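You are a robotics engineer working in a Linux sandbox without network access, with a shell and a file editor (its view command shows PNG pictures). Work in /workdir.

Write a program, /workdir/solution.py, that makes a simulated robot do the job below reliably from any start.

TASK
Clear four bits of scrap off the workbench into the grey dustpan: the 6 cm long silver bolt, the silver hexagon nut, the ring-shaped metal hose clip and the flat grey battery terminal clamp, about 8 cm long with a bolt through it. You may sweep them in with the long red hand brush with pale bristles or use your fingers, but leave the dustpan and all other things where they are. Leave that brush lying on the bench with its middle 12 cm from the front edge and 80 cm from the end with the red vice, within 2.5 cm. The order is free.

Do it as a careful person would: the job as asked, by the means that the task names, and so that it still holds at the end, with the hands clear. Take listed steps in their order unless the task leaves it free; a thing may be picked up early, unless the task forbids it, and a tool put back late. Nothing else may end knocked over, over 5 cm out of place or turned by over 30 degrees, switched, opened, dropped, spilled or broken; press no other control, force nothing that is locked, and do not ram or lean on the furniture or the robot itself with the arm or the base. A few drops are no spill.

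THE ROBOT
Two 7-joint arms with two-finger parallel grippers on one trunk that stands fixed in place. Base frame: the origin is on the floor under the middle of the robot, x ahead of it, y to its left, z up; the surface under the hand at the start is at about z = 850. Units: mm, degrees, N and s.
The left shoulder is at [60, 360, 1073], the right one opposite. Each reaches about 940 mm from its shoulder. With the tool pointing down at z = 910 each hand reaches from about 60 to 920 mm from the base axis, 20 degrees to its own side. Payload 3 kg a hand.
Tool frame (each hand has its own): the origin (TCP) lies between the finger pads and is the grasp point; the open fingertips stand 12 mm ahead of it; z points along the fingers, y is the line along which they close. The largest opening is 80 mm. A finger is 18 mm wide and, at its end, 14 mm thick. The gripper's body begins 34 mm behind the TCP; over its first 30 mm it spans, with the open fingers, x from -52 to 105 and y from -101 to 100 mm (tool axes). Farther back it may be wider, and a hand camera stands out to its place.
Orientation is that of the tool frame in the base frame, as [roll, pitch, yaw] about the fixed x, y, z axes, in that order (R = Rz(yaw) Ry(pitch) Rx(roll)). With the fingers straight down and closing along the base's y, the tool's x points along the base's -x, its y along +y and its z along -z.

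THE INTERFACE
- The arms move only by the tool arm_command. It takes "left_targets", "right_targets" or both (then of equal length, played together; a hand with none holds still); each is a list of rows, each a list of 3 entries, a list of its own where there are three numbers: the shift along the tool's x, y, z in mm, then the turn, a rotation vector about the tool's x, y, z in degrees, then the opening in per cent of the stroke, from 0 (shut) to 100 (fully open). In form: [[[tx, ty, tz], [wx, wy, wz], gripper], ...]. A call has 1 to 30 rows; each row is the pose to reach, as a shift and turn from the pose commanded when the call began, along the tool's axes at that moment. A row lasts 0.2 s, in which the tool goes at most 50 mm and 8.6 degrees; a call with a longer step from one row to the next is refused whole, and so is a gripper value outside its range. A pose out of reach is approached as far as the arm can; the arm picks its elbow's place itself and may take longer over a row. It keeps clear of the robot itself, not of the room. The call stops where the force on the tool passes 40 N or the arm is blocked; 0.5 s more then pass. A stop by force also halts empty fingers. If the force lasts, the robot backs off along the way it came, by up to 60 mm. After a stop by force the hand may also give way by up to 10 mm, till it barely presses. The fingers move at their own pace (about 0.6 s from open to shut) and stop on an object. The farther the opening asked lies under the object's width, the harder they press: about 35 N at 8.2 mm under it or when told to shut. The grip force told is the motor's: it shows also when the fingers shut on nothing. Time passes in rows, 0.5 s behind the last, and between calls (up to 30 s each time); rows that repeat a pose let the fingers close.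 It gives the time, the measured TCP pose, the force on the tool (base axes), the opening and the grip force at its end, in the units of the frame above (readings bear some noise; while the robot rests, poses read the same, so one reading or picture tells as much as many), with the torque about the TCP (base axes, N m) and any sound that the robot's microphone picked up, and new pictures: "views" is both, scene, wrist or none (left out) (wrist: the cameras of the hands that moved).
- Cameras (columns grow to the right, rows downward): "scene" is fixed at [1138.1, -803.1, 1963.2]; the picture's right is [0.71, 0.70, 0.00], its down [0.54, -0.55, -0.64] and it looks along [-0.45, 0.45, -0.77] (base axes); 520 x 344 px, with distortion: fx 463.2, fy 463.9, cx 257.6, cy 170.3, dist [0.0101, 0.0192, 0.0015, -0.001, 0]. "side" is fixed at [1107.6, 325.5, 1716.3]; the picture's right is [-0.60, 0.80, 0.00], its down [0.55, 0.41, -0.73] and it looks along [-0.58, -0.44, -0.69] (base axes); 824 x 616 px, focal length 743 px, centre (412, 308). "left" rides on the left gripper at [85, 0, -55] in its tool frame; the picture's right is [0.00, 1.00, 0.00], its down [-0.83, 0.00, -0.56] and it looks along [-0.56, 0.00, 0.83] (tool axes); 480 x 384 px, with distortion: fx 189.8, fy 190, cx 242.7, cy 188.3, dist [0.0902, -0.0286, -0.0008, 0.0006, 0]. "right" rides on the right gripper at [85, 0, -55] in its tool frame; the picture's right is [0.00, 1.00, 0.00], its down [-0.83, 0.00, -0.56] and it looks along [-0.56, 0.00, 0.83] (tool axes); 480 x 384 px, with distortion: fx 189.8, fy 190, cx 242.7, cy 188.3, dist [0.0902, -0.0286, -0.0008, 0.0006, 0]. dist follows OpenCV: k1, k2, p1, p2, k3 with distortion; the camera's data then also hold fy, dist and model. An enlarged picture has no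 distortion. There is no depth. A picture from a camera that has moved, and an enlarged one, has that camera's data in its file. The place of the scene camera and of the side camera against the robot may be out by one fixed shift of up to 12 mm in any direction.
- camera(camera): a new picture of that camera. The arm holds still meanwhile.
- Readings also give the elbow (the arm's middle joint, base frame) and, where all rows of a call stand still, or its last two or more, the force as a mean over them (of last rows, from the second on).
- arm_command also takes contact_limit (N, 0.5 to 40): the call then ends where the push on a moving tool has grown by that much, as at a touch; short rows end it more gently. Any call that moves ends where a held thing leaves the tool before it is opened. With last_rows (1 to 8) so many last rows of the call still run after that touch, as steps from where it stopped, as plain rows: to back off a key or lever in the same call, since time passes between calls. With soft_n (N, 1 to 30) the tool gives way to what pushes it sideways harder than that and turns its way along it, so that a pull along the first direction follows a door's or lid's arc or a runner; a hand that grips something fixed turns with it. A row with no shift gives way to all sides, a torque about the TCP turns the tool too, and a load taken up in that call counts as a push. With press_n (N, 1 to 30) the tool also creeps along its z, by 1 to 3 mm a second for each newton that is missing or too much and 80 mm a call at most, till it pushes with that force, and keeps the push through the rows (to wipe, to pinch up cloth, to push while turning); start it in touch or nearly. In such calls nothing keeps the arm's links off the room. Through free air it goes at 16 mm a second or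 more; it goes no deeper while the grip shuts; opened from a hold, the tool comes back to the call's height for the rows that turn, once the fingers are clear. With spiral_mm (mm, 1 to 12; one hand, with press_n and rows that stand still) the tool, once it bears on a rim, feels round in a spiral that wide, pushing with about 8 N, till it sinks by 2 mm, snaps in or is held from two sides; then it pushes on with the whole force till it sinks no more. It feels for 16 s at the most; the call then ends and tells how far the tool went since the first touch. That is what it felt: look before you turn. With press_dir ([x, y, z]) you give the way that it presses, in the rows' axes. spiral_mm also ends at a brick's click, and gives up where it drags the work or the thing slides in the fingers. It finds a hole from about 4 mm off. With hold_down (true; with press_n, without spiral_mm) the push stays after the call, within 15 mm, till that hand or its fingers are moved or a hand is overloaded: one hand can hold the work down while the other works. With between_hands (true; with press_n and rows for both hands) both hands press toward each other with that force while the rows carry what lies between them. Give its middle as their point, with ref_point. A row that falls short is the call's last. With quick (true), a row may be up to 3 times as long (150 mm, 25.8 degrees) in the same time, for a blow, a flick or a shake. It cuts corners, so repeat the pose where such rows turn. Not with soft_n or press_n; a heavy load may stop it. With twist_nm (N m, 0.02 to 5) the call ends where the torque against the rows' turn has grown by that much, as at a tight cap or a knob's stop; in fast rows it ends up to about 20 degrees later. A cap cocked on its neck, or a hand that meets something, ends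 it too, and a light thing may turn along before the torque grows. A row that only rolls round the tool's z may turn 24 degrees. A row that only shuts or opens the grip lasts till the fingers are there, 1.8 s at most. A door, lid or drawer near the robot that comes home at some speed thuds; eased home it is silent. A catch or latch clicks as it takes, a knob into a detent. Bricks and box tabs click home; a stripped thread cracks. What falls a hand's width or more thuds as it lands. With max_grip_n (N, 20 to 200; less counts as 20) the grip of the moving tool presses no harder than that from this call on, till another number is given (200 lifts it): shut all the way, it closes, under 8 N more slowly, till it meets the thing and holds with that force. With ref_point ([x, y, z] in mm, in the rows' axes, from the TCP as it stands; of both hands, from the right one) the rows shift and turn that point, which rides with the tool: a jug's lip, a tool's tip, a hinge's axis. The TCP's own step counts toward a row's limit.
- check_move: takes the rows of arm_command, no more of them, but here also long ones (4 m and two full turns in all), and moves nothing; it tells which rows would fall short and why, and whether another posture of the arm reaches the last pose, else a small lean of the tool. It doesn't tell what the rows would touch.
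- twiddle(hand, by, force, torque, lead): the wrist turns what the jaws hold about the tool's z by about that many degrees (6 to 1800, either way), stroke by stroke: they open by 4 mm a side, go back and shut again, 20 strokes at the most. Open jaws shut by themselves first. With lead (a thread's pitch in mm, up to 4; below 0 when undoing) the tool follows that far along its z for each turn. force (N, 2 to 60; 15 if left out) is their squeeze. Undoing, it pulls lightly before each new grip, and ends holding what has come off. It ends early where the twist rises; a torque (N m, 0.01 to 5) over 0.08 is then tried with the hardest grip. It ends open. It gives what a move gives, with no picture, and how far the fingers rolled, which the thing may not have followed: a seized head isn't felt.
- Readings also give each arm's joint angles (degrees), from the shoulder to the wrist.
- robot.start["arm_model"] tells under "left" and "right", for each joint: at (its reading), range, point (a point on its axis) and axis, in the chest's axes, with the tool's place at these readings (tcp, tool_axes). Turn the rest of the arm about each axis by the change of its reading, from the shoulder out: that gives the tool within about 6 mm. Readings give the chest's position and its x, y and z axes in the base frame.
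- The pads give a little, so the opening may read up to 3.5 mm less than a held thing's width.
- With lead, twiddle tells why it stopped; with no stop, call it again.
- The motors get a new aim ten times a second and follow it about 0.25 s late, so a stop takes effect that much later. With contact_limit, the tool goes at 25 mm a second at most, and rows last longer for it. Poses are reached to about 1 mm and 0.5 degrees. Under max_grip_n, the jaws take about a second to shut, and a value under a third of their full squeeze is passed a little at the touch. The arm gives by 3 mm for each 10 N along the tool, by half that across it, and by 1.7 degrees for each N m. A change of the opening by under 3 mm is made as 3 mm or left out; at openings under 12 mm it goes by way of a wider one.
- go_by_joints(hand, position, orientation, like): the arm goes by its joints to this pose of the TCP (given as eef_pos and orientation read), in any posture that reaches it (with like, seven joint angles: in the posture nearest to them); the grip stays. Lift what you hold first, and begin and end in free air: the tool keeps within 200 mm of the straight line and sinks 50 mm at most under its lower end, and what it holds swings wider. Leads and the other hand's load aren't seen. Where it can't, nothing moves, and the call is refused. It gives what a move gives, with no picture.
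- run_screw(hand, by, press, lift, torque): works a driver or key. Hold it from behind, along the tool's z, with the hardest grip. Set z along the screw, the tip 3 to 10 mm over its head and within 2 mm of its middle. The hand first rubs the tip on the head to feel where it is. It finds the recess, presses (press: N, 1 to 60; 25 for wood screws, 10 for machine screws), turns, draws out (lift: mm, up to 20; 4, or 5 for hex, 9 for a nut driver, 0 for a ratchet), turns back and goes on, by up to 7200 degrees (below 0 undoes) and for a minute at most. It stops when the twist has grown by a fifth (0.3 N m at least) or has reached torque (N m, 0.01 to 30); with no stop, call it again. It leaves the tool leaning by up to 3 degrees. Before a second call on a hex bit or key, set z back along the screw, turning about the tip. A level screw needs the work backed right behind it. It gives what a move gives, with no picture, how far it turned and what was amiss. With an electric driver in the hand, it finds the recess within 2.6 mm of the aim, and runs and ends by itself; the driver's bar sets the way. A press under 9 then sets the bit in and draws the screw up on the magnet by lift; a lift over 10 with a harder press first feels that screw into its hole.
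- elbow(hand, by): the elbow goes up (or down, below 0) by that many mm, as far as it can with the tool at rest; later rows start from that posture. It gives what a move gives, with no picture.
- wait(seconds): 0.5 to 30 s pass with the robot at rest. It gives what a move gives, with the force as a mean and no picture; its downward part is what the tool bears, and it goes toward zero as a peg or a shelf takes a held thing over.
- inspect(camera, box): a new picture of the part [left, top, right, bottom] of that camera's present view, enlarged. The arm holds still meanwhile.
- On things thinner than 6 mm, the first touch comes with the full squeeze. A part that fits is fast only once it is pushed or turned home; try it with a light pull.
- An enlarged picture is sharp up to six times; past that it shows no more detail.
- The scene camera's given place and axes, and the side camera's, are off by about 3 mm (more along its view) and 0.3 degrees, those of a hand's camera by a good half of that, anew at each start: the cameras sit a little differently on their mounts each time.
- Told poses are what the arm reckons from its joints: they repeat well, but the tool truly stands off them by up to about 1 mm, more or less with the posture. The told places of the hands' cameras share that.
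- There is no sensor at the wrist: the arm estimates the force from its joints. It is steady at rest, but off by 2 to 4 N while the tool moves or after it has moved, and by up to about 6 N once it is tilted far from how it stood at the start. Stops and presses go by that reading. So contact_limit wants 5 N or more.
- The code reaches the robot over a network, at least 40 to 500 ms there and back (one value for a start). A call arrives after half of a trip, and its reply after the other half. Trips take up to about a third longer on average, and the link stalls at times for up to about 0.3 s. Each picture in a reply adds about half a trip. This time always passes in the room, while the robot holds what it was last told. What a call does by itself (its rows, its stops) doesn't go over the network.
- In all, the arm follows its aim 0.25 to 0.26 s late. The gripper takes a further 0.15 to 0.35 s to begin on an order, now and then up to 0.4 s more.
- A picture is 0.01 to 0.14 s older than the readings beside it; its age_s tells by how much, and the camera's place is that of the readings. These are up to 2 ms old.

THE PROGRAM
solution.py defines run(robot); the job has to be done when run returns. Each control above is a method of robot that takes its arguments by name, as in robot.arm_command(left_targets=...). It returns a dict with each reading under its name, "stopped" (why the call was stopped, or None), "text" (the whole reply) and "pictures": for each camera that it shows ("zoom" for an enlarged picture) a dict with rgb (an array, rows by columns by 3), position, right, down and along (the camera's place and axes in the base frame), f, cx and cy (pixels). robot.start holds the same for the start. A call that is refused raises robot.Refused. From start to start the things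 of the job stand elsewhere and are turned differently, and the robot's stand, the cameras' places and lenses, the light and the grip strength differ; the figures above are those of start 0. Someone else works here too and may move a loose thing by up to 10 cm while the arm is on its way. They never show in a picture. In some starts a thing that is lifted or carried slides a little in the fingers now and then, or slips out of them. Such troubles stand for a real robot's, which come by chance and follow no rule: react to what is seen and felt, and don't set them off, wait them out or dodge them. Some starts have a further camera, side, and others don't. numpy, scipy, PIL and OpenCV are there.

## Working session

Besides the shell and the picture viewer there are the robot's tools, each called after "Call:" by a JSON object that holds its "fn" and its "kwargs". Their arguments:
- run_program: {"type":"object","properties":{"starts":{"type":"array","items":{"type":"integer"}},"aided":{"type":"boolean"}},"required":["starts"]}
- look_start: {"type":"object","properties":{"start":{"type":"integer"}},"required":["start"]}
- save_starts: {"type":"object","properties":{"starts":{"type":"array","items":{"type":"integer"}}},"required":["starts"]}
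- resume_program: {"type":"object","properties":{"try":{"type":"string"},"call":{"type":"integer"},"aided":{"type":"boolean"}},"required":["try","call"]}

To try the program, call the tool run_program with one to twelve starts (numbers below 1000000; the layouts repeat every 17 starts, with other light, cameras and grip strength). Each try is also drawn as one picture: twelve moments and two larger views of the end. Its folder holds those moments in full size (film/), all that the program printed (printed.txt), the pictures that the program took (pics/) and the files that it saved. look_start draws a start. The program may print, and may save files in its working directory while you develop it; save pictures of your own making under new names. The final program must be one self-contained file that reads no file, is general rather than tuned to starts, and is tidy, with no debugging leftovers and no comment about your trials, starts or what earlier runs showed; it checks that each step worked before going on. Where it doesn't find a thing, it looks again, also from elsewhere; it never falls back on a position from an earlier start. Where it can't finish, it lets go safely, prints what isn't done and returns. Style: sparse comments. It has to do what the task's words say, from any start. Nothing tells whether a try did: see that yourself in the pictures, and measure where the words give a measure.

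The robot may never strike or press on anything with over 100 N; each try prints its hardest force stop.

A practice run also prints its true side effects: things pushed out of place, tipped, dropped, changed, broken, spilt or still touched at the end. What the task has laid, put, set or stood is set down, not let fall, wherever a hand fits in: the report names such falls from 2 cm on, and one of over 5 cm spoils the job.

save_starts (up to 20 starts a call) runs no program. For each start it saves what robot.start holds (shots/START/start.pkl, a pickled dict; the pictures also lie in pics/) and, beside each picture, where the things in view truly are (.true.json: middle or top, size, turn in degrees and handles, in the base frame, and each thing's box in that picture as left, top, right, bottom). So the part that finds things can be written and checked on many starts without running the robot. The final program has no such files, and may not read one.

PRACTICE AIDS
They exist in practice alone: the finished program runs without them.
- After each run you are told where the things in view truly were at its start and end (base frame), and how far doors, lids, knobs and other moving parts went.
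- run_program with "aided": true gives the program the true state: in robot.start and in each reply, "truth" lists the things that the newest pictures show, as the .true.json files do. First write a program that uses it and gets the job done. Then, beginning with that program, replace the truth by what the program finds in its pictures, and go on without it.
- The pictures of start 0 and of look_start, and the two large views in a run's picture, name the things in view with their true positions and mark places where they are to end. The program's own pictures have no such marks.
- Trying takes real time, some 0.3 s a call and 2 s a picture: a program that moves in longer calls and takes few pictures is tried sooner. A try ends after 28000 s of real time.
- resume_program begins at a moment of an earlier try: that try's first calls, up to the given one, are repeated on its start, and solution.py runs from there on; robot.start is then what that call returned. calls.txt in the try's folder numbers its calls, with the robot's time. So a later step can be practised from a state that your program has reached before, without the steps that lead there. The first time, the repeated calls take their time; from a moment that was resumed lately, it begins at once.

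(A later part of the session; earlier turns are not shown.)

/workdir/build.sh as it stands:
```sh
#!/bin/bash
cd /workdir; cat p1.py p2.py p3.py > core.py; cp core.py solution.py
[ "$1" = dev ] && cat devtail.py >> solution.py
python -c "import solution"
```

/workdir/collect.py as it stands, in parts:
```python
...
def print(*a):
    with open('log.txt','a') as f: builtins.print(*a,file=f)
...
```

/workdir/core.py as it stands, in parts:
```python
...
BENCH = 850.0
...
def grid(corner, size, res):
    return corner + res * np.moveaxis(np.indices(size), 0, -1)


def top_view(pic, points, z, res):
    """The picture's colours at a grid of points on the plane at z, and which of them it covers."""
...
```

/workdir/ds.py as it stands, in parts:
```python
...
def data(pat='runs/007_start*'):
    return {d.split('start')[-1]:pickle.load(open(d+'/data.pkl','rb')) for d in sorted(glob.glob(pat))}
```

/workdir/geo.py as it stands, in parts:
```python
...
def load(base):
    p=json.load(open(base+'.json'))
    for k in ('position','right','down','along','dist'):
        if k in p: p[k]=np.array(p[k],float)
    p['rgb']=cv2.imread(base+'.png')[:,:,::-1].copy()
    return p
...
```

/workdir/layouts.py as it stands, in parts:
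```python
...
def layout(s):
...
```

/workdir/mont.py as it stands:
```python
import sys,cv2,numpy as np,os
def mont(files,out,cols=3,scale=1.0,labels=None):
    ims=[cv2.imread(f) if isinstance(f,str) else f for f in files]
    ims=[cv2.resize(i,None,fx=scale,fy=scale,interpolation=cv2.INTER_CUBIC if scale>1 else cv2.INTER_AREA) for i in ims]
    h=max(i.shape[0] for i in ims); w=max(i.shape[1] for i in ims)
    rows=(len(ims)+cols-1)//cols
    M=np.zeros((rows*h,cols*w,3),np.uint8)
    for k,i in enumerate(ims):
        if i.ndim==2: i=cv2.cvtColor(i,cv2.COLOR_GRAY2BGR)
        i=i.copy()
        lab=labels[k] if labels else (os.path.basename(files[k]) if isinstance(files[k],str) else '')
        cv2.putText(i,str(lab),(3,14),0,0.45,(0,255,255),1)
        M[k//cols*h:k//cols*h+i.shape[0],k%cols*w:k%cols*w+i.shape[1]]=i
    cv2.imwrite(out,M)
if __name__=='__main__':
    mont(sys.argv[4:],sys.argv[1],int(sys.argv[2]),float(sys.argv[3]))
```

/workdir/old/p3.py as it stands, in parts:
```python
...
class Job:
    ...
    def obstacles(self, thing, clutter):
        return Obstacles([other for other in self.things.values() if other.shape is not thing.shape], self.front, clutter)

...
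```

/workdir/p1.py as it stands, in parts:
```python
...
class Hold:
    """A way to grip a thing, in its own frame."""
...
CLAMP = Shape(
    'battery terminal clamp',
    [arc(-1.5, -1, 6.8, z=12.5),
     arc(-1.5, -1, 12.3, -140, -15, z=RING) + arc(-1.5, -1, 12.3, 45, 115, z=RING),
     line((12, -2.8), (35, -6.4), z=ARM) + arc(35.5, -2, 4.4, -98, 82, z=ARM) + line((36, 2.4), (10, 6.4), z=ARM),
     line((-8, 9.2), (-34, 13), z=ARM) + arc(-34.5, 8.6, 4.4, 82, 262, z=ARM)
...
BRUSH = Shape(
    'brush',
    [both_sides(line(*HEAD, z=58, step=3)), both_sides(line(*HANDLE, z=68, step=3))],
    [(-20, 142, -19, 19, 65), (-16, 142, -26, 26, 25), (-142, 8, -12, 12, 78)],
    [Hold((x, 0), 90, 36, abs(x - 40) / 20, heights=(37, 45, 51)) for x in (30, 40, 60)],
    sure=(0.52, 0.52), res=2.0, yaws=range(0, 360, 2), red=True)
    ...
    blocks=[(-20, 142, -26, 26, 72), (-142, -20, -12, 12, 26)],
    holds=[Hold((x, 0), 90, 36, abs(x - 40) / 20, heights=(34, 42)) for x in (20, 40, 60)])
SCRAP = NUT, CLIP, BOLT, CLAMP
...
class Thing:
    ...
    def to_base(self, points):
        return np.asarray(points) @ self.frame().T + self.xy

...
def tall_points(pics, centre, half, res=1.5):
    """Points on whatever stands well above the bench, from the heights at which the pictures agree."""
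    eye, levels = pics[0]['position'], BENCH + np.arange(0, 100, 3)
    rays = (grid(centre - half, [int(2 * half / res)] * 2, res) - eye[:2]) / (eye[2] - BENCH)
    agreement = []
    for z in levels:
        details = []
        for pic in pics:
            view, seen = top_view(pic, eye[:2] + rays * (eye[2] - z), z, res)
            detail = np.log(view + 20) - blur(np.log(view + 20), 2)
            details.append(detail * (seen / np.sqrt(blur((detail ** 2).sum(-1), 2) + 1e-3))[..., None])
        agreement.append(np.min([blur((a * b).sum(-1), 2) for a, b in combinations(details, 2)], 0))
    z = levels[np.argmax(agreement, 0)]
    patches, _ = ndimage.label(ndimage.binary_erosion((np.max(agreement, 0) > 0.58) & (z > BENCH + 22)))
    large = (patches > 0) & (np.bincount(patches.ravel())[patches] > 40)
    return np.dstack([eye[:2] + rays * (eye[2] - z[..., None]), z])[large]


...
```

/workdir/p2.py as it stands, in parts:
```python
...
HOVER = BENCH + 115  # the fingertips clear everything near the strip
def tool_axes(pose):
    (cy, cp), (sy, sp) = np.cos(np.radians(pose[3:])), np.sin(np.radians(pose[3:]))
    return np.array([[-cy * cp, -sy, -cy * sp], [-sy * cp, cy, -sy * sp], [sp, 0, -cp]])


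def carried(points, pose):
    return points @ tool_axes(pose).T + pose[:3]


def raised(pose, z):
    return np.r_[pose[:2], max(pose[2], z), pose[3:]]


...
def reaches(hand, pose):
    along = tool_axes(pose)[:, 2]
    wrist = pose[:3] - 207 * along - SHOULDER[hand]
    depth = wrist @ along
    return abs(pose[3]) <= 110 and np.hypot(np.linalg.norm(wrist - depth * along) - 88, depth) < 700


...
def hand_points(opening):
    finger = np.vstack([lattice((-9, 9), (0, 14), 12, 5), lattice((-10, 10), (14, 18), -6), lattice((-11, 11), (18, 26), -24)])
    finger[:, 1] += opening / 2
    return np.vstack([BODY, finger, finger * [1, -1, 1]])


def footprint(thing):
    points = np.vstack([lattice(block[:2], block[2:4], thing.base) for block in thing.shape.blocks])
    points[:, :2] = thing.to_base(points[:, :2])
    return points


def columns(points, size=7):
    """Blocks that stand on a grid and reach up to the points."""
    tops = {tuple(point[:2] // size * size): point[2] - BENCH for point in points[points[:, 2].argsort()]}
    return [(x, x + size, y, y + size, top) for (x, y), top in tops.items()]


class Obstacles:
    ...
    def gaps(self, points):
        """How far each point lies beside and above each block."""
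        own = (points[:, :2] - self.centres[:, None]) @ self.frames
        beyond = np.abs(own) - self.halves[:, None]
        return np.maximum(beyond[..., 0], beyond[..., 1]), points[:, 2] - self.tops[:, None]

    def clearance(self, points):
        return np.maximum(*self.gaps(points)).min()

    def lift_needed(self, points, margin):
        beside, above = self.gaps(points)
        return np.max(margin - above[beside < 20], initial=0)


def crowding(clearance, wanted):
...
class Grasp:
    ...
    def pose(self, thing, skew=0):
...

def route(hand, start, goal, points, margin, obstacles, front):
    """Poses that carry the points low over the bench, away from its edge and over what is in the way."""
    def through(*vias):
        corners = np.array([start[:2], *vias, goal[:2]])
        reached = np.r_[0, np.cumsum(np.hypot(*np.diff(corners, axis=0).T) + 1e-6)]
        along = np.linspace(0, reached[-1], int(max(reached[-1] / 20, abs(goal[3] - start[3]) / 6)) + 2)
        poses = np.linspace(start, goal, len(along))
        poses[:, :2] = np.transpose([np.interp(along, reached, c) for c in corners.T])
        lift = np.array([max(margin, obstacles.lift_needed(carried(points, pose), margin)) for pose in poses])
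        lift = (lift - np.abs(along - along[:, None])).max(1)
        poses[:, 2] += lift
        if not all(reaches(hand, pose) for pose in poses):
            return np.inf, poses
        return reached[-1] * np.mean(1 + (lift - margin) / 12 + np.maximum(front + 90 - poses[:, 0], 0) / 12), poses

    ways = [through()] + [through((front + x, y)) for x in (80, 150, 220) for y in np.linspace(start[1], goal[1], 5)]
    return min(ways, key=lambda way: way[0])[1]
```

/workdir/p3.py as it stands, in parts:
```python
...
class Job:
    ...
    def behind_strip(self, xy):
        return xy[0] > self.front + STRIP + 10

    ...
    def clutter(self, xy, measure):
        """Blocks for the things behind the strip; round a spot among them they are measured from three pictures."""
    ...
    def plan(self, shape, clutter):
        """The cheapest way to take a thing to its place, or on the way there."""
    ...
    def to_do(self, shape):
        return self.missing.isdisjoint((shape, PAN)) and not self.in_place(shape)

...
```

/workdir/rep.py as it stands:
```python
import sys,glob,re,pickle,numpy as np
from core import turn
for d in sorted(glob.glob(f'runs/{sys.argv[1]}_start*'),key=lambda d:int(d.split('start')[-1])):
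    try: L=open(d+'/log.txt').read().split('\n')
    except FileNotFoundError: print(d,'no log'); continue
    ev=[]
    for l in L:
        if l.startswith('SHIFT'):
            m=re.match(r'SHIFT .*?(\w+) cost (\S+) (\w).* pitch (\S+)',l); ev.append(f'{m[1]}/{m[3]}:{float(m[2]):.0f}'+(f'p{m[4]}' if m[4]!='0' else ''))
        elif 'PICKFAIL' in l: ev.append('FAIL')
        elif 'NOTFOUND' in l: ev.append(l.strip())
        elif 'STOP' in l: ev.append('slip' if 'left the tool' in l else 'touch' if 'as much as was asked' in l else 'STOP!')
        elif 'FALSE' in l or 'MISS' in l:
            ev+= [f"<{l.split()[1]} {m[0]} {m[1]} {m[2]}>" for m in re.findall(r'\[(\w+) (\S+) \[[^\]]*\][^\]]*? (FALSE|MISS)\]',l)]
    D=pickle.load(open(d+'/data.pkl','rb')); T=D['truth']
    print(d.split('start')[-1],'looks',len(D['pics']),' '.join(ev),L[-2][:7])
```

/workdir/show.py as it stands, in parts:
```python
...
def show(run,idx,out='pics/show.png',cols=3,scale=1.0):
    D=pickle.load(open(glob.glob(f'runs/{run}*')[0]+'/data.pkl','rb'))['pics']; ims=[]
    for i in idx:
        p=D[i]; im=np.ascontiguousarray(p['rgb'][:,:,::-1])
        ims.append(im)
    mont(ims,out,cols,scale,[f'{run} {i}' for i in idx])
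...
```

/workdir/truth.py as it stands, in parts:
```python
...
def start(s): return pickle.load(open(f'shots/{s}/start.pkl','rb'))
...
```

Call:
{"fn": "run_program", "kwargs": {"starts": [8,12], "aided": true}}

```text
start 8: the program ran to its end; ended at 926 s after 332 calls; force stops 0; side effects: none; picture: runs/011_start8/film.png
truly, at the start (base frame, mm): bolt middle [535.0, 69.0, 859.0], turned -134.0 degrees; dustpan top [563.0, -212.0, 855.0], turned 90.0 degrees; nut middle [551.0, 147.0, 854.0], turned 173.0 degrees; hose clip middle [570.0, -27.0, 856.0], turned 65.0 degrees; battery terminal clamp middle [782.0, -258.0, 859.0], turned -98.0 degrees; hand brush middle [638.0, 351.0, 889.0], turned -90.0 degrees; dustpan middle [563.0, -250.0, 882.0], turned 90.0 degrees; cover bolt middle [720.0, 186.0, 884.0], turned -90.0 degrees; small washer middle [724.0, 310.0, 853.0], turned -90.0 degrees; plastic tag middle [731.0, -119.0, 851.0], turned -90.0 degrees; round cream release button middle [824.0, -236.0, 900.0], slid to -0.0 (shut 0.0, open 4.0); black card end middle [765.0, 318.0, 853.0], turned to 0.0 degrees (shut 0.0, open 150.0); terminal clamp bolt middle [781.0, -238.0, 861.0], turned to -0.0 degrees (shut 0.0, open 720.0); cover bolt middle [809.0, 275.0, 884.0], turned -90.0 degrees; red box flap middle [777.0, -240.0, 851.0], turned -90.0 degrees; pressure plate middle [836.0, -61.0, 894.0], turned -90.0 degrees
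truly, at the end (base frame, mm): bolt middle [480.0, -186.0, 863.0], turned -91.0 degrees; dustpan top [563.0, -212.0, 855.0], turned 90.0 degrees; nut middle [513.0, -187.0, 858.0], turned 161.0 degrees; hose clip middle [629.0, -174.0, 860.0], turned 78.0 degrees; battery terminal clamp middle [578.0, -203.0, 860.0], turned -62.0 degrees; hand brush middle [534.0, 347.0, 880.0], turned -88.0 degrees; spare purple pack release button middle [753.0, -502.0, 892.0], slid to -0.0 (shut 0.0, open 3.0); parts scale tare button middle [739.0, 570.0, 869.0], slid to -0.0 (shut 0.0, open 2.0)
truly, parts that move: round cream release button slides from 0 (shut) to 4 (open) mm: -0 at the start, -0 to -0 on the way, -0 at the end; black card end turns from 0 (shut) to 150 (open) degrees: 0 at the start, 0 to 0 on the way, 0 at the end; terminal clamp bolt turns from 0 (shut) to 720 (open) degrees: -0 at the start, -0 to -0 on the way, 0 at the end; purple battery pack release button slides from 0 (shut) to 3 (open) mm: -0 at the start, -0 to -0 on the way, -0 at the end; spare purple pack release button slides from 0 (shut) to 3 (open) mm: -0 at the start, -0 to -0 on the way, -0 at the end; parts scale tare button slides from 0 (shut) to 2 (open) mm: -0 at the start, -0 to -0 on the way, -0 at the end; vice jaw slides from 0 (shut) to 80 (open) mm: 0 at the start, 0 to 0 on the way, 0 at the end; vice screw bar turns from 0 (shut) to 200 (open) degrees: 0 at the start, 0 to 0 on the way, 0 at the end
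Not done: the brush is not at its place

start 12: the program ran to its end; ended at 988 s after 358 calls; force stops 0; side effects: none; picture: runs/011_start12/film.png
truly, at the start (base frame, mm): bolt middle [494.0, -65.0, 859.0], turned -144.0 degrees; dustpan top [563.0, -394.0, 855.0], turned 102.0 degrees; nut middle [507.0, 18.0, 854.0], turned -143.0 degrees; hose clip middle [573.0, 46.0, 856.0], turned 26.0 degrees; battery terminal clamp middle [832.0, -358.0, 859.0], turned -98.0 degrees; hand brush middle [679.0, 286.0, 889.0], turned -90.0 degrees; workbench top top [980.0, -120.0, 850.0], turned -90.0 degrees; dustpan middle [571.0, -431.0, 882.0], turned 102.0 degrees; cover bolt middle [770.0, 86.0, 884.0], turned -90.0 degrees; small washer middle [774.0, 210.0, 853.0], turned -90.0 degrees; black card end middle [815.0, 218.0, 853.0], turned to 0.0 degrees (shut 0.0, open 150.0); plastic tag middle [781.0, -219.0, 851.0], turned -90.0 degrees; cover bolt middle [859.0, 175.0, 884.0], turned -90.0 degrees; plastic tag middle [780.0, 15.0, 851.0], turned -90.0 degrees; purple battery pack release button middle [873.0, 266.0, 895.0], slid to -0.0 (shut 0.0, open 3.0); cover bolt middle [803.0, -34.0, 884.0], turned -90.0 degrees
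truly, at the end (base frame, mm): bolt middle [480.0, -386.0, 863.0], turned -80.0 degrees; dustpan top [563.0, -393.0, 855.0], turned 102.0 degrees; nut middle [633.0, -340.0, 858.0], turned -168.0 degrees; hose clip middle [560.0, -374.0, 860.0], turned 28.0 degrees; battery terminal clamp middle [629.0, -394.0, 860.0], turned 114.0 degrees; hand brush middle [576.0, 284.0, 880.0], turned -88.0 degrees; workbench top top [980.0, -120.0, 850.0], turned -90.0 degrees; dustpan middle [571.0, -430.0, 882.0], turned 102.0 degrees; vice jaw middle [470.0, 760.0, 920.0], slid to 0.0 (shut 0.0, open 80.0); vice screw bar middle [395.0, 760.0, 896.0], turned to 0.0 degrees (shut 0.0, open 200.0); terminal clamp bolt middle [640.0, -410.0, 861.0], turned to -0.0 degrees (shut 0.0, open 720.0)
truly, parts that move: black card end turns from 0 (shut) to 150 (open) degrees: 0 at the start, 0 to 0 on the way, 0 at the end; purple battery pack release button slides from 0 (shut) to 3 (open) mm: -0 at the start, -0 to -0 on the way, -0 at the end; vice jaw slides from 0 (shut) to 80 (open) mm: 0 at the start, 0 to 0 on the way, 0 at the end; vice screw bar turns from 0 (shut) to 200 (open) degrees: 0 at the start, 0 to 0 on the way, 0 at the end; parts scale tare button slides from 0 (shut) to 2 (open) mm: -0 at the start, -0 to -0 on the way, -0 at the end; round cream release button slides from 0 (shut) to 4 (open) mm: -0 at the start, -0 to -0 on the way, -0 at the end; terminal clamp bolt turns from 0 (shut) to 720 (open) degrees: -0 at the start, -0 to -0 on the way, -0 at the end; black card end turns from 0 (shut) to 150 (open) degrees: 0 at the start, 0 to 0 on the way, 0 at the end
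Not done: the brush is not at its place
```

```bash
cd /workdir && python rep.py 011 | cut -c1-500; grep -h "relief" runs/011*/log.txt; grep -A9 "SHIFT brush" runs/011_start8/log.txt | head -24 | cut -c1-170; grep -A6 "SHIFT brush" runs/011_start12/log.txt | grep " l 3 " | head -8 | cut -c1-120; grep -A14 "SHIFT batt" runs/011*/log.txt | cut -d/ -f3- | cut -c1-190
```

```text
8 looks 89 bolt/l:4 clip/r:6 touch nut/l:9p-15 FAIL nut/l:8 clamp/r:23 brush/l:3 FAIL brush/l:3 FAIL brush/l:6 FAIL brush/l:6 FAIL brush/l:6 FAIL brush/l:6 FAIL brush/l:9p30 FAIL brush/l:9p30 FAIL brush/l:10p-15 FAIL brush/l:10p-15 FAIL brush/l:10p-15 FAIL brush/l:10p-15 FAIL brush/l:11p30 FAIL brush/l:11p30 touch FAIL brush/l:11p30 FAIL brush/l:11p30 FAIL brush/l:14p-15 FAIL brush/l:14 FAIL brush/l:14p-15 FAIL brush/l:14 FAIL brush/l:15p30 FAIL brush/l:15p30 FAIL brush/l:16p30 touch FAIL brush/
12 looks 100 nut/r:3 bolt/r:4 FAIL bolt/r:4 clip/r:8 clamp/r:12p15 brush/l:4 FAIL brush/l:4 FAIL brush/l:6 FAIL brush/l:7 FAIL brush/l:7 FAIL brush/l:7 FAIL brush/l:9p30 FAIL brush/l:9p30 FAIL brush/l:10p-15 FAIL brush/l:10p-15 FAIL brush/l:10p-15 FAIL brush/l:10p-15 FAIL brush/l:12p30 FAIL brush/l:12p30 touch FAIL brush/l:12p30 FAIL brush/l:12p30 FAIL brush/l:14p-15 FAIL brush/l:14 FAIL brush/l:14p-15 FAIL brush/l:14p-15 FAIL brush/l:15p30 FAIL brush/l:16p30 FAIL brush/l:16p30 FAIL brush/l:16p3
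  relief 182
  relief 173
SHIFT brush cost 3.3 left (40, 0) 90 pitch 0 h 34 skew 0 [534.0, 308.0, 896.0, -88.0, 0.0] -> pan [419.0, 34.0] [529.0, 127.0, 896.0, -90.0, 0.0]
    377.0 l 16  [534, 307, 965] [180, 0, 92] w 60.7 0.1 F [-0.4, -3.3, 2.2]  
    380.7 l 14 g [535, 308, 896] [180, 0, 92] w 60.7 0.0 F [-0.9, -2.6, -0.1]  
    382.7 l 3  [535, 308, 896] [180, 0, 92] w 21.8 21.7 F [-1.4, -2.2, -0.4]  
    384.7 l 3  [535, 308, 896] [180, 0, 92] w 60.7 0.0 F [-1.0, -1.4, -0.4]  
PICKFAIL
    386.1 l 3  [535, 309, 965] [-180, 0, 92] w 60.7 0.0 F [-0.3, -0.8, -0.8]  
 find ['brush']
    390.2 l 16  [601, 349, 1165] [-180, -15, 180] w 79.7 0.0 F [0.2, -0.1, -1.1]  
  look 40 [533, 348] 390 [brush 1.44 [533, 348] -88F e1.3]
--
SHIFT brush cost 3.4 left (40, 0) 90 pitch 0 h 34 skew 0 [534.0, 308.0, 896.0, 92.0, 0.0] -> pan [419.0, 34.0] [529.0, 127.0, 896.0, 90.0, 0.0]
    399.3 l 17  [534, 308, 965] [-180, 0, -88] w 60.7 0.0 F [-2.6, -1.1, -1.2]  
    403.0 l 14 g [534, 308, 895] [180, 0, -88] w 60.7 0.2 F [-0.4, -0.4, -0.4]  
    405.3 l 3  [534, 308, 896] [180, 0, -88] w 21.8 21.9 F [-1.3, -0.1, -0.1]  
    407.1 l 3  [534, 308, 896] [180, 0, -88] w 60.7 0.2 F [-1.4, -0.1, -0.1]  
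PICKFAIL
    408.6 l 3  [534, 308, 964] [-180, 0, -88] w 60.7 0.1 F [0.1, -0.5, 0.9]  
 find ['brush']
    412.8 l 17  [601, 349, 1165] [-180, -15, 180] w 79.7 0.1 F [0.1, -1.6, -1.9]  
  look 42 [533, 348] 390 [brush 1.43 [533, 348] -88F e1.5]
--
SHIFT brush cost 6.3 left (60, 0) 90 pitch 0 h 34 skew 0 [534.0, 288.0, 896.0, -88.0, 0.0] -> pan [419.0, 34.0] [529.0, 107.0, 896.0, -90.0, 0.0]
    421.6 l 16  [534, 288, 966] [180, 0, 92] w 60.7 0.1 F [-0.7, -0.9, 0.8]  
    448.1 l 3  [577, 243, 896] [-180, 0, 92] w 21.8 25.7 F [-0.2, -0.3, -0.4]  
    450.2 l 3  [577, 243, 896] [-180, 0, 91] w 60.8 0.0 F [0.0, -0.3, -0.6]  
    451.6 l 3  [578, 243, 965] [-180, 0, 92] w 60.8 0.1 F [0.2, 0.3, -1.0]  
    470.8 l 3  [578, 243, 896] [180, 0, -88] w 21.5 26.4 F [0.0, 1.0, -0.6]  
    472.7 l 3  [578, 243, 896] [180, 0, -88] w 60.5 0.1 F [0.1, 1.1, -0.5]  
    474.1 l 3  [577, 243, 966] [-180, 0, -88] w 60.5 0.0 F [-0.8, -0.2, -2.3]  
    493.8 l 3  [579, 223, 896] [180, 0, 91] w 21.8 25.9 F [1.4, -0.3, 1.0]  
    495.6 l 3  [579, 223, 896] [180, 0, 91] w 60.8 0.1 F [1.4, -0.2, 0.9]  
log.txt:SHIFT battery terminal clamp cost 11.7 right (24, -2) 82 pitch 15 h 2.5 skew 0 [830.0, -383.0, 869.0, -105.0, 15.0] -> pan [30.0, -64.0] [619.0, -369.0, 870.0, 109.0, 15.0]
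log.txt-    390.5 r 19  [830, -384, 966] [-180, -15, 75] w 32.5 0.0 F [-1.3, 1.4, 0.6]  
log.txt-    395.4 r 20 g [829, -383, 870] [180, -15, 75] w 32.5 0.0 F [-0.3, 0.7, -0.5]  
log.txt-      TRUTH battery terminal clamp [832.0, -358.0, 853.0, -98.0, 866.0] -> [836.0, -358.0, 853.0, -101.0, 866.0] tilt 1
log.txt-    397.4 r 3  [829, -383, 870] [180, -15, 75] w 12.5 25.9 F [-0.3, 1.0, -0.2]  
log.txt-      TRUTH battery terminal clamp [836.0, -358.0, 853.0, -101.0, 866.0] -> [836.0, -358.0, 955.0, -101.0, 969.0] tilt 1
log.txt-    403.1 r 11  [830, -383, 972] [-180, -15, 75] w 12.5 25.9 F [-1.1, 1.6, -0.9]  
log.txt-      TRUTH battery terminal clamp [836.0, -358.0, 955.0, -101.0, 969.0] -> [669.0, -391.0, 921.0, 42.0, 934.0] tilt 1
log.txt-    408.8 r 24  [690, -374, 938] [-180, -15, -142] w 12.5 25.8 F [0.0, 3.1, -1.4]  
log.txt-      TRUTH battery terminal clamp [669.0, -391.0, 921.0, 42.0, 934.0] -> [628.0, -394.0, 922.0, 113.0, 936.0] tilt 1
log.txt-    412.0 r 12  [619, -369, 939] [180, -15, -71] w 12.5 26.0 F [-0.2, 2.2, 0.0]  
log.txt-      TRUTH battery terminal clamp [628.0, -394.0, 922.0, 113.0, 936.0] -> [629.0, -393.0, 853.0, 114.0, 868.0] tilt 1
log.txt-    415.6 r 14 g [620, -368, 870] [180, -15, -71] w 12.5 26.2 F [-0.5, 1.9, 1.3]  
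log.txt-    417.3 r 3  [620, -368, 870] [180, -15, -71] w 26.5 0.2 F [-0.4, 1.8, 1.4]  
log.txt-    418.9 r 4  [619, -370, 965] [-180, -15, -71] w 26.5 0.0 F [-0.7, 1.6, 0.7]  
--
log.txt:SHIFT battery terminal clamp cost 22.9 right (24, -2) 82 pitch 0 h 2.5 skew 0 [777.0, -282.0, 868.0, -105.0, 0.0] -> pan [48.0, -16.0] [587.0, -226.0, 868.0, -68.0, 0.0]
log.txt-    335.5 r 19  [778, -282, 965] [180, 0, 75] w 32.4 0.0 F [1.4, -0.8, 1.0]  
log.txt-    340.4 r 20 g [776, -283, 868] [-180, 0, 75] w 32.4 0.0 F [1.6, 0.0, 1.4]  
log.txt-    342.2 r 3  [776, -283, 868] [-180, 0, 75] w 12.2 22.1 F [1.3, 0.1, 1.4]  
log.txt-      TRUTH battery terminal clamp [782.0, -258.0, 853.0, -98.0, 866.0] -> [781.0, -257.0, 948.0, -99.0, 961.0] tilt 0
log.txt-    346.1 r 10  [776, -282, 963] [-180, 0, 75] w 12.2 21.9 F [1.0, -1.5, -1.1]  
log.txt-      TRUTH battery terminal clamp [781.0, -257.0, 948.0, -99.0, 961.0] -> [577.0, -202.0, 889.0, -62.0, 903.0] tilt 0
log.txt-    349.0 r 10  [588, -225, 905] [-180, 0, 112] w 12.2 22.0 F [1.3, -1.3, -0.9]  
log.txt-      TRUTH battery terminal clamp [577.0, -202.0, 889.0, -62.0, 903.0] -> [578.0, -203.0, 854.0, -62.0, 867.0] tilt 0
log.txt-    351.5 r 8 g [588, -226, 868] [-180, 0, 112] w 12.2 22.1 F [1.4, -1.2, 0.4]  
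log.txt-    353.2 r 3  [588, -226, 868] [-180, 0, 112] w 26.3 0.0 F [1.2, -0.9, -0.3]  
log.txt-    354.8 r 4  [587, -226, 965] [-180, 0, 112] w 26.3 0.1 F [1.3, -0.5, -0.2]  
log.txt- find ['dustpan']
log.txt-    358.5 r 14  [629, -251, 1165] [-180, -15, -180] w 79.9 0.2 F [0.4, 0.2, 0.8]  
log.txt-  look 37 [561, -252] 390 [dustpan 1.31 [561, -252] 90 e3.0]
```

```bash
cd /workdir && cat > rel.py <<'E'
import pickle,sys,glob,cv2,numpy as np
from core import *
from mont import mont
ims=[];lab=[]
for d in sorted(sum([glob.glob(f'runs/{r}*') for r in sys.argv[1:]],[])):
    D=pickle.load(open(d+'/data.pkl','rb'))['pics']
    for i,p in enumerate(D):
        if 'relief' in p:
            c=p['at']; v,_=top_view(D[i-2],grid(c-160,(480,480),2/3),BENCH+10,2/3); v=v.astype('u1')[:,:,::-1].copy()
            for x0,x1,y0,y1,top in p['relief']:
                if x1-x0<20:
                    k=cv2.applyColorMap(np.array([[top*2.55]],'u1'),cv2.COLORMAP_TURBO)[0,0].tolist()
                    cv2.rectangle(v,(int((y0-c[1]+160)*1.5)+2,int((x0-c[0]+160)*1.5)+2),(int((y1-c[1]+160)*1.5)-2,int((x1-c[0]+160)*1.5)-2),k,-1)
            ims.append(v); lab.append(f'{d[5:]} {i}')
mont(ims,'pics/show.png',min(4,len(ims)),1.0 if len(ims)<4 else 0.8,lab)
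E
python rel.py 011
```

```text
(no output)
```

View /workdir/pics/show.png

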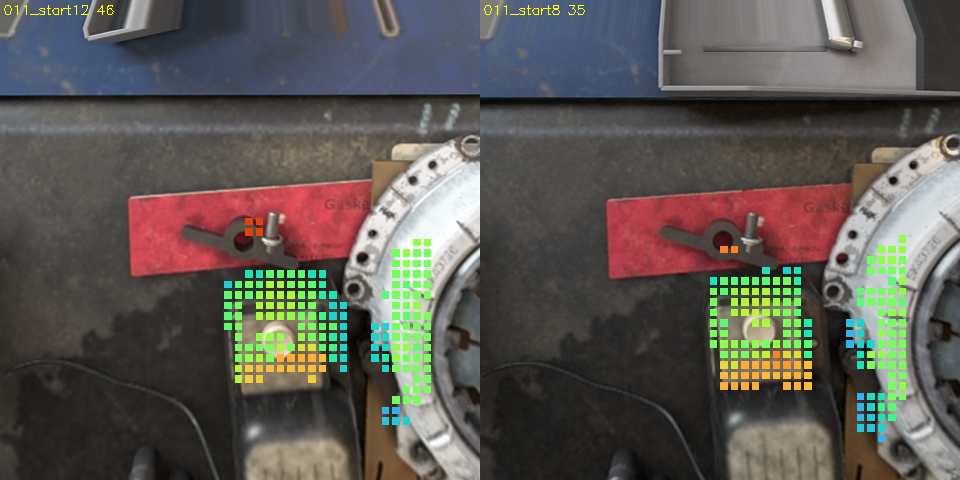

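```bash
cd /workdir && cat > ed.py <<'E'
def sub(path, *pairs):
    s = open(path).read()
    for a, b in pairs:
        assert s.count(a) == 1, (path, a, s.count(a))
        s = s.replace(a, b)
    open(path, 'w').write(s)
E
python - <<'E'
from ed import sub
sub('p1.py',
('''    patches, _ = ndimage.label(ndimage.binary_erosion((np.max(agreement, 0) > 0.58) & (z > BENCH + 22)))
''','''    smooth = ndimage.morphological_gradient(z, 3) < 10
    patches, _ = ndimage.label(smooth & (np.max(agreement, 0) > 0.6) & (z > BENCH + 22))
'''),
('[patches] > 40)','[patches] > 70)'),
('holds=[Hold((x, 0), 90, 36, abs(x - 40) / 20, heights=(34, 42))','holds=[Hold((x, 0), 90, 22, abs(x - 40) / 20, heights=(34, 42))'))
s=open('p2.py').read()
s=s[:s.index('def route(')]+'''def route(hand, start, goal, points, margin, obstacles, front):
    """Poses that carry the points low over the bench, away from its edge and over what is in the way."""
    # Nothing has to be climbed over for being near at the start, only for coming nearer.
    berth = np.minimum(20, obstacles.gaps(carried(points, start))[0] - 1)

    def lift_needed(pose):
        beside, above = obstacles.gaps(carried(points, pose))
        return np.max(margin - above[beside < berth], initial=margin)

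    def through(*vias):
        corners = np.array([start[:2], *vias, goal[:2]])
        reached = np.r_[0, np.cumsum(np.hypot(*np.diff(corners, axis=0).T) + 1e-6)]
        length = reached[-1]
        along = np.linspace(0, length, int(max(length / 20, abs(goal[3] - start[3]) / 6)) + 2)
        poses = start + np.outer(np.interp(along, [min(60, length / 3), length], [0, 1]), goal - start)
        poses[:, :2] = np.transpose([np.interp(along, reached, c) for c in corners.T])
        if not all(reaches(hand, raised(pose, HOVER - 40)) and reaches(hand, pose) for pose in poses):
            return 1e6 + length, poses + [0, 0, 80, 0, 0]
        lift = (np.array([lift_needed(pose) for pose in poses]) - np.abs(along - along[:, None])).max(1)
        poses[:, 2] += lift
        brink = np.maximum(front + 90 - poses[:, 0], 0)
        return length * np.mean(1 + (lift - margin + brink) / 12) + 10 * lift.max(), poses

    ys = np.linspace(min(start[1], goal[1]) - 140, max(start[1], goal[1]) + 140, 9)
    ways = [through()] + [through((front + x, y)) for x in (90, 160, 230, 290) for y in ys]
    return min(ways, key=lambda way: way[0])[1]
'''
open('p2.py','w').write(s)
sub('p2.py',('''
    def lift_needed(self, points, margin):
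        beside, above = self.gaps(points)
        return np.max(margin - above[beside < 20], initial=0)
''',''))
E
./build.sh dev; cat > rel2.py <<'E'
import pickle,sys,glob,cv2,numpy as np,time
from core import *
from mont import mont
ims=[];lab=[]
for d in sorted(sum([glob.glob(f'runs/{r}*') for r in sys.argv[1:]],[])):
    D=pickle.load(open(d+'/data.pkl','rb'))['pics']
    sets=[(D[i-2:i+1],p['at']) for i,p in enumerate(D) if 'relief' in p]
    S=[p for p in D if p.get('tag')=='stereo']
    if S: sets.append((S[:3],S[0]['spot']))
    for pics,c in sets:
            v,_=top_view(pics[0],grid(c-160,(480,480),2/3),BENCH+10,2/3); v=v.astype('u1')[:,:,::-1].copy()
            for x0,x1,y0,y1,top in columns(tall_points(pics,c,150)):
                    k=cv2.applyColorMap(np.array([[top*2.55]],'u1'),cv2.COLORMAP_TURBO)[0,0].tolist()
                    cv2.rectangle(v,(int((y0-c[1]+160)*1.5)+2,int((x0-c[0]+160)*1.5)+2),(int((y1-c[1]+160)*1.5)-2,int((x1-c[0]+160)*1.5)-2),k,-1)
            ims.append(v); lab.append(f'{d[5:]}')
mont(ims,'pics/show.png',min(4,len(ims)),0.75,lab)
E
python rel2.py 010 011; cat plantest.py layouts.py
```

```text
import os; os.environ['OMP_NUM_THREADS']='1'; os.environ['OPENBLAS_NUM_THREADS']='1'
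import sys,time; from layouts import *; from mont import mont
from multiprocessing import Pool
class R: start={}
def draw(im,t,col,f):
    for x0,x1,y0,y1,_ in t.shape.blocks:
        P=t.to_base([[x0,y0],[x1,y0],[x1,y1],[x0,y1]]); cv2.polylines(im,[px(P,f)],True,col,1)
def px(P,f): return np.c_[(560-P[:,1])*.4,(f+430-P[:,0])*.4].round().astype(np.int32)
def one(s):
    L=layout(s); j=Job(R); j.things=L; f=j.front=L[CLAMP].xy[0]-372; j.brush_goal=np.array([f+120,L[CLAMP].xy[1]+428]); out=[]
    im=np.full((190,490,3),255,'u1')
    for x in (0,290): im[int((430-x)*.4)]=200
    for t in L.values(): draw(im,t,(170,170,170),f)
    for _ in range(8):
        plans=[p for p in map(j.plan,(*SCRAP,BRUSH)) if p]
        if not plans: break
        p=min(plans,key=lambda plan: plan.cost + 20 * (plan.thing.shape is BRUSH)); g=p.grasp; t=p.thing
        O=j.obstacles(t,CLUTTER if t.xy[0]<f+310 else ()); O2=j.obstacles(t,CLUTTER)
        c=(O.clearance(carried(hand_points(g.opening),g.pose(t,g.skew))),O2.clearance(carried(hand_points(g.release),g.pose(p.target))),O2.clearance(footprint(p.target)))
        out.append(f"{t.shape.name.split()[-1]}/{g.hand[0]} p{g.pitch} c{p.cost:.0f} "+','.join('%.0f'%min(v,99) for v in c))
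        start,goal=g.pose(t),g.pose(p.target); load=(footprint(t)-start[:3])@tool_axes(start)
        P=route(g.hand,g.pose(t,g.skew),goal,np.vstack([load,hand_points(g.hold.width)]),15,j.obstacles(t,CLUTTER[:1]),f)
        for a,z in zip(px(P,f),P[:,2]-start[2]): cv2.circle(im,tuple(map(int,a)),1,(0,160,0) if z<25 else (0,0,255),-1)
        j.things[t.shape]=p.target; draw(im,p.target,(255,0,0),f)
    return im,out
if __name__=='__main__':
    t0=time.time(); Rr=Pool(2).map(one,range(17))
    for s,(im,o) in enumerate(Rr): print(s,' | '.join(o))
    mont([r[0] for r in Rr],'pics/plan.png',3,1.0,list(range(17))); print(time.time()-t0)
import numpy as np, json
from truth import truth
from core import *
def layout(s):
    T=truth(s); c=T['battery terminal clamp']['centre'] if 'battery terminal clamp' in T else None
    out={}
    for sh,n in ((NUT,'nut'),(CLIP,'hose clip'),(BOLT,'bolt'),(CLAMP,'battery terminal clamp'),(BRUSH,'hand brush'),(PAN,'dustpan')):
        t=T.get(n)
        if t is None and sh is PAN:
            t=T['panfloor']; out[sh]=Thing(sh,np.array(t['top'][:2])-turn(t['yaw'])@[38,0],t['yaw']); continue
        if t is None: continue
        out[sh]=Thing(sh,np.array(t['centre'][:2])+(turn(t['yaw'])@[0,4] if sh is CLIP else 0),t['yaw'],t['foot_top_z'][0])
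    return out
if __name__=='__main__':
    for s in range(17):
        L=layout(s); f=L[CLAMP].xy[0]-372 if CLAMP in L else np.nan
        print(s,f,{sh.name[-5:]:(round(t.xy[0]-f) if f==f else 0,round(t.xy[1]),round(t.yaw)) for sh,t in L.items()})
```

View /workdir/pics/show.png

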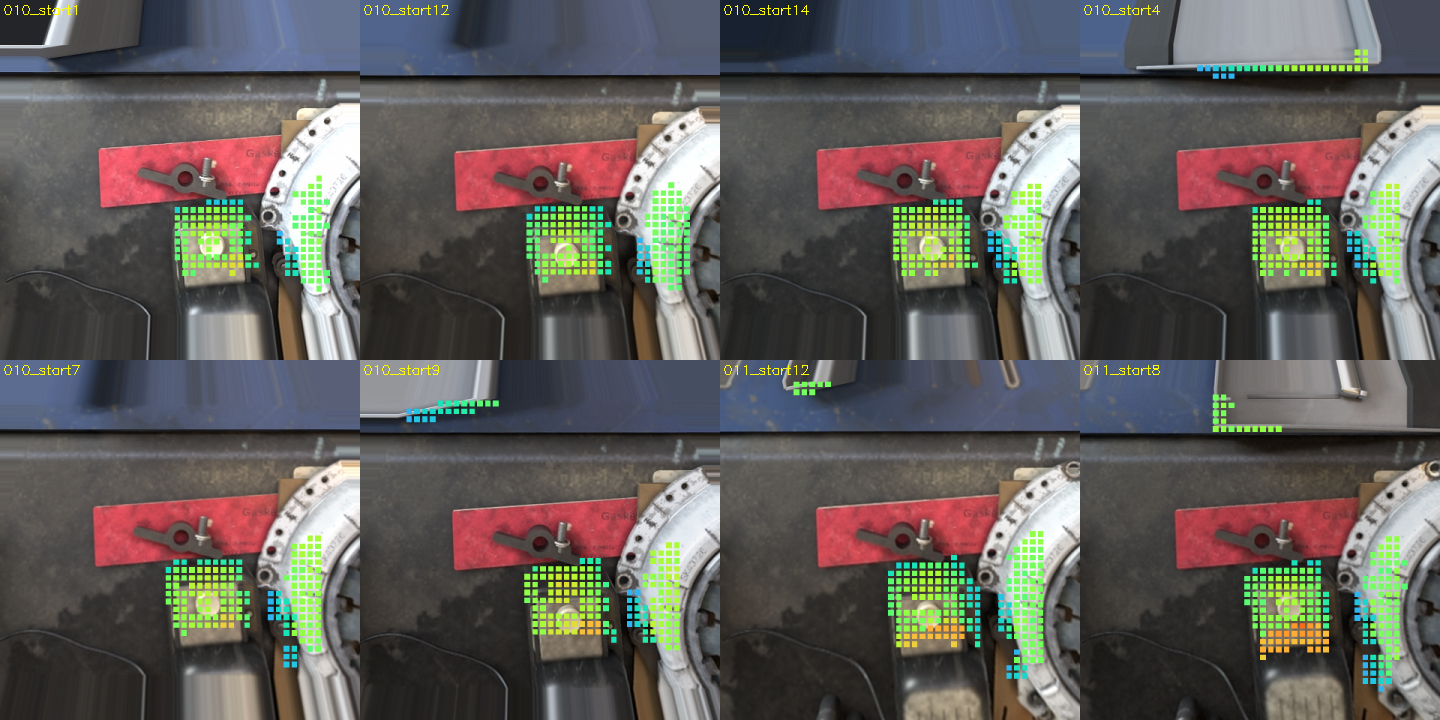

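```bash
cd /workdir && cat > plantest.py <<'E'
import os; os.environ['OMP_NUM_THREADS']='1'; os.environ['OPENBLAS_NUM_THREADS']='1'
import sys,time,pickle; from layouts import *; from mont import mont
from multiprocessing import Pool
class R: start={}
D=pickle.load(open('runs/011_start8/data.pkl','rb'))['pics']; i=[i for i,p in enumerate(D) if 'relief' in p][0]
PTS=tall_points(D[i-2:i+1],D[i]['at'],150)-[*D[i]['at'],0]
def draw(im,t,col,f):
    for x0,x1,y0,y1,_ in t.shape.blocks:
        P=t.to_base([[x0,y0],[x1,y0],[x1,y1],[x0,y1]]); cv2.polylines(im,[px(P,f)],True,col,1)
def px(P,f): return np.c_[(560-P[:,1])*.4,(f+430-P[:,0])*.4].round().astype(np.int32)
def one(s):
    L=layout(s); j=Job(R); j.things=L; j.missing=set(); f=j.front=L[CLAMP].xy[0]-372; j.brush_goal=np.array([f+120,L[CLAMP].xy[1]+428]); out=[]
    im=np.full((190,490,3),255,'u1')
    for x in (0,290): im[int((430-x)*.4)]=200
    for t in L.values(): draw(im,t,(170,170,170),f)
    for _ in range(8):
        plans=[j.plan(sh,j.clutter(L[sh].xy,False)) for sh in (*SCRAP,BRUSH) if j.to_do(sh)]
        p=min(filter(None,plans),key=lambda plan: plan.cost + 20 * (plan.shape is BRUSH),default=None)
        if not p: break
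        if p.shape is CLAMP and j.behind_strip(p.thing.xy): p=j.plan(CLAMP,j.clutter(p.thing.xy,False)+[b for b in columns(PTS+[*p.thing.xy,0]) if j.behind_strip(b)])
        g=p.grasp; t=p.thing; O=p.obstacles
        c=(O.clearance(carried(hand_points(g.opening),g.pose(t,g.skew))),O.clearance(carried(hand_points(g.release),g.pose(p.target))),O.clearance(footprint(p.target)))
        start,goal=g.pose(t),g.pose(p.target); load=(footprint(t)-start[:3])@tool_axes(start); t0=time.time()
        P=route(g.hand,g.pose(t,g.skew),goal,np.vstack([load,hand_points(g.hold.width)]),8 if p.shape is BRUSH else 10+np.hypot(*load[:,:2].T).max()/5,O,f)
        out.append(f"{t.shape.name.split()[-1]}/{g.hand[0]} p{g.pitch}s{g.skew} c{p.cost:.0f} "+','.join('%.0f'%min(v,99) for v in c)+f' ^{P[:,2].max()-start[2]:.0f}'+(f' t{time.time()-t0:.0f}' if time.time()-t0>4 else ''))
        for a,z in zip(px(P,f),P[:,2]-start[2]): cv2.circle(im,tuple(map(int,a)),1,(0,160,0) if z<30 else (0,0,255),-1)
        j.things[p.shape]=p.target; draw(im,p.target,(255,0,0),f)
    return im,out
if __name__=='__main__':
    t0=time.time(); Rr=Pool(2).map(one,range(17))
    for s,(im,o) in enumerate(Rr): print(s,' | '.join(o))
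    mont([r[0] for r in Rr],'pics/plan.png',3,1.0,list(range(17))); print(time.time()-t0)
E
python plantest.py
```

```text
0 nut/r p0s0 c3 30,11,23 ^24 | bolt/r p0s0 c5 43,4,26 ^59 | clip/r p0s0 c9 18,12,17 ^38 | clamp/r p15s0 c10 6,12,20 ^69 t5 | brush/l p0s0 c3 99,76,99 ^8
1 nut/r p0s0 c2 40,11,27 ^16 | bolt/r p0s0 c5 10,6,26 ^56 | clamp/r p15s0 c11 5,11,20 ^54 t5 | clip/r p0s0 c13 5,12,17 ^38 | brush/l p0s0 c3 79,76,99 ^8
2 nut/r p0s0 c3 19,11,23 ^31 | bolt/r p0s0 c4 26,6,26 ^56 | clip/l p0s0 c7 29,11,17 ^38 | clamp/r p15s0 c11 6,11,20 ^69 t6 | brush/l p0s0 c4 38,76,94 ^8
3 nut/r p0s0 c2 48,11,25 ^63 | bolt/r p0s0 c5 36,10,35 ^67 | clamp/r p15s0 c10 6,13,22 ^69 | clip/r p0s0 c12 10,11,13 ^80 | brush/l p0s0 c3 51,76,68 ^8
4 nut/l p0s0 c3 21,11,24 ^63 | clamp/r p15s0 c7 9,15,38 ^69 | bolt/l p0s35 c9 18,8,16 ^67 | clip/r p0s0 c9 30,11,17 ^80 | brush/l p0s0 c3 99,76,68 ^8
5 nut/r p0s0 c3 18,11,23 ^63 | bolt/r p0s0 c6 6,6,26 ^67 | clamp/r p15s0 c10 5,9,16 ^69 | clip/r p0s0 c11 7,12,26 ^66 | brush/l p0s0 c3 99,76,68 ^8
6 nut/r p0s0 c3 12,11,24 ^63 | clip/r p0s0 c6 28,11,31 ^66 | clamp/r p15s0 c9 5,9,17 ^69 | bolt/r p15s35 c15 7,5,13 ^66 | brush/l p0s0 c4 29,76,68 ^8
7 nut/r p0s0 c3 27,11,27 ^46 | bolt/r p0s0 c5 55,10,35 ^21 | clip/r p0s0 c8 19,11,16 ^33 | clamp/r p15s0 c10 6,10,15 ^64 t6 | brush/l p0s0 c3 99,76,99 ^8
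8 nut/l p0s0 c3 10,11,27 ^31 | bolt/r p0s0 c5 33,6,26 ^56 | clip/r p0s0 c9 18,12,18 ^28 | clamp/r p0s0 c15 4,4,13 ^70 | brush/l p0s0 c4 22,76,99 ^8
9 clip/r p0s0 c5 74,11,24 ^66 | clamp/r p15s0 c7 9,15,25 ^69 | bolt/r p-15s0 c12 11,6,11 ^67 | nut/l p0s0 c21 8,48,79 ^20 | nut/r p0s0 c7 48,11,19 ^63 | brush/l p0s0 c4 38,76,99 ^8
10 nut/r p0s0 c3 37,11,23 ^19 | bolt/r p0s0 c4 57,6,26 ^56 | clamp/r p15s0 c10 5,12,20 ^69 t5 | clip/r p0s0 c11 7,12,21 ^36 | brush/l p0s0 c3 97,76,99 ^8
11 nut/r p0s0 c3 21,11,25 ^63 | bolt/r p0s0 c4 32,10,35 ^81 | clip/r p0s0 c7 39,11,22 ^66 | clamp/r p15s0 c15 6,3,10 ^69 | brush/l p0s0 c5 5,76,99 ^8
12 nut/r p0s0 c3 16,11,24 ^46 | bolt/r p0s0 c4 42,6,26 ^56 | clip/r p0s0 c8 28,14,46 ^20 | clamp/r p15s0 c12 6,5,12 ^69 t6 | brush/l p0s0 c4 29,76,99 ^8
13 nut/l p0s0 c3 14,11,27 ^25 | clip/r p0s0 c5 40,11,24 ^20 | bolt/r p0s0 c6 46,6,20 ^27 | clamp/r p15s0 c12 9,6,13 ^44 | brush/l p0s0 c4 11,76,99 ^8
14 nut/r p0s0 c3 28,11,25 ^63 | bolt/r p0s0 c5 40,6,26 ^67 | clamp/r p15s0 c9 6,10,20 ^69 | clip/r p0s0 c8 14,11,17 ^66 | brush/l p0s0 c4 38,76,99 ^8
15 nut/r p0s0 c3 15,11,24 ^63 | bolt/r p0s0 c4 76,6,26 ^67 | clip/r p0s0 c8 67,16,34 ^80 | clamp/r p15s0 c13 5,5,10 ^69 | brush/l p0s0 c4 44,76,99 ^8
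16 nut/r p0s0 c3 25,11,23 ^63 | clamp/r p15s0 c8 6,15,38 ^69 | bolt/r p15s0 c8 15,11,21 ^66 | clip/r p15s0 c13 7,12,19 ^66 | brush/l p0s0 c3 80,76,68 ^8
250.1862976551056
```

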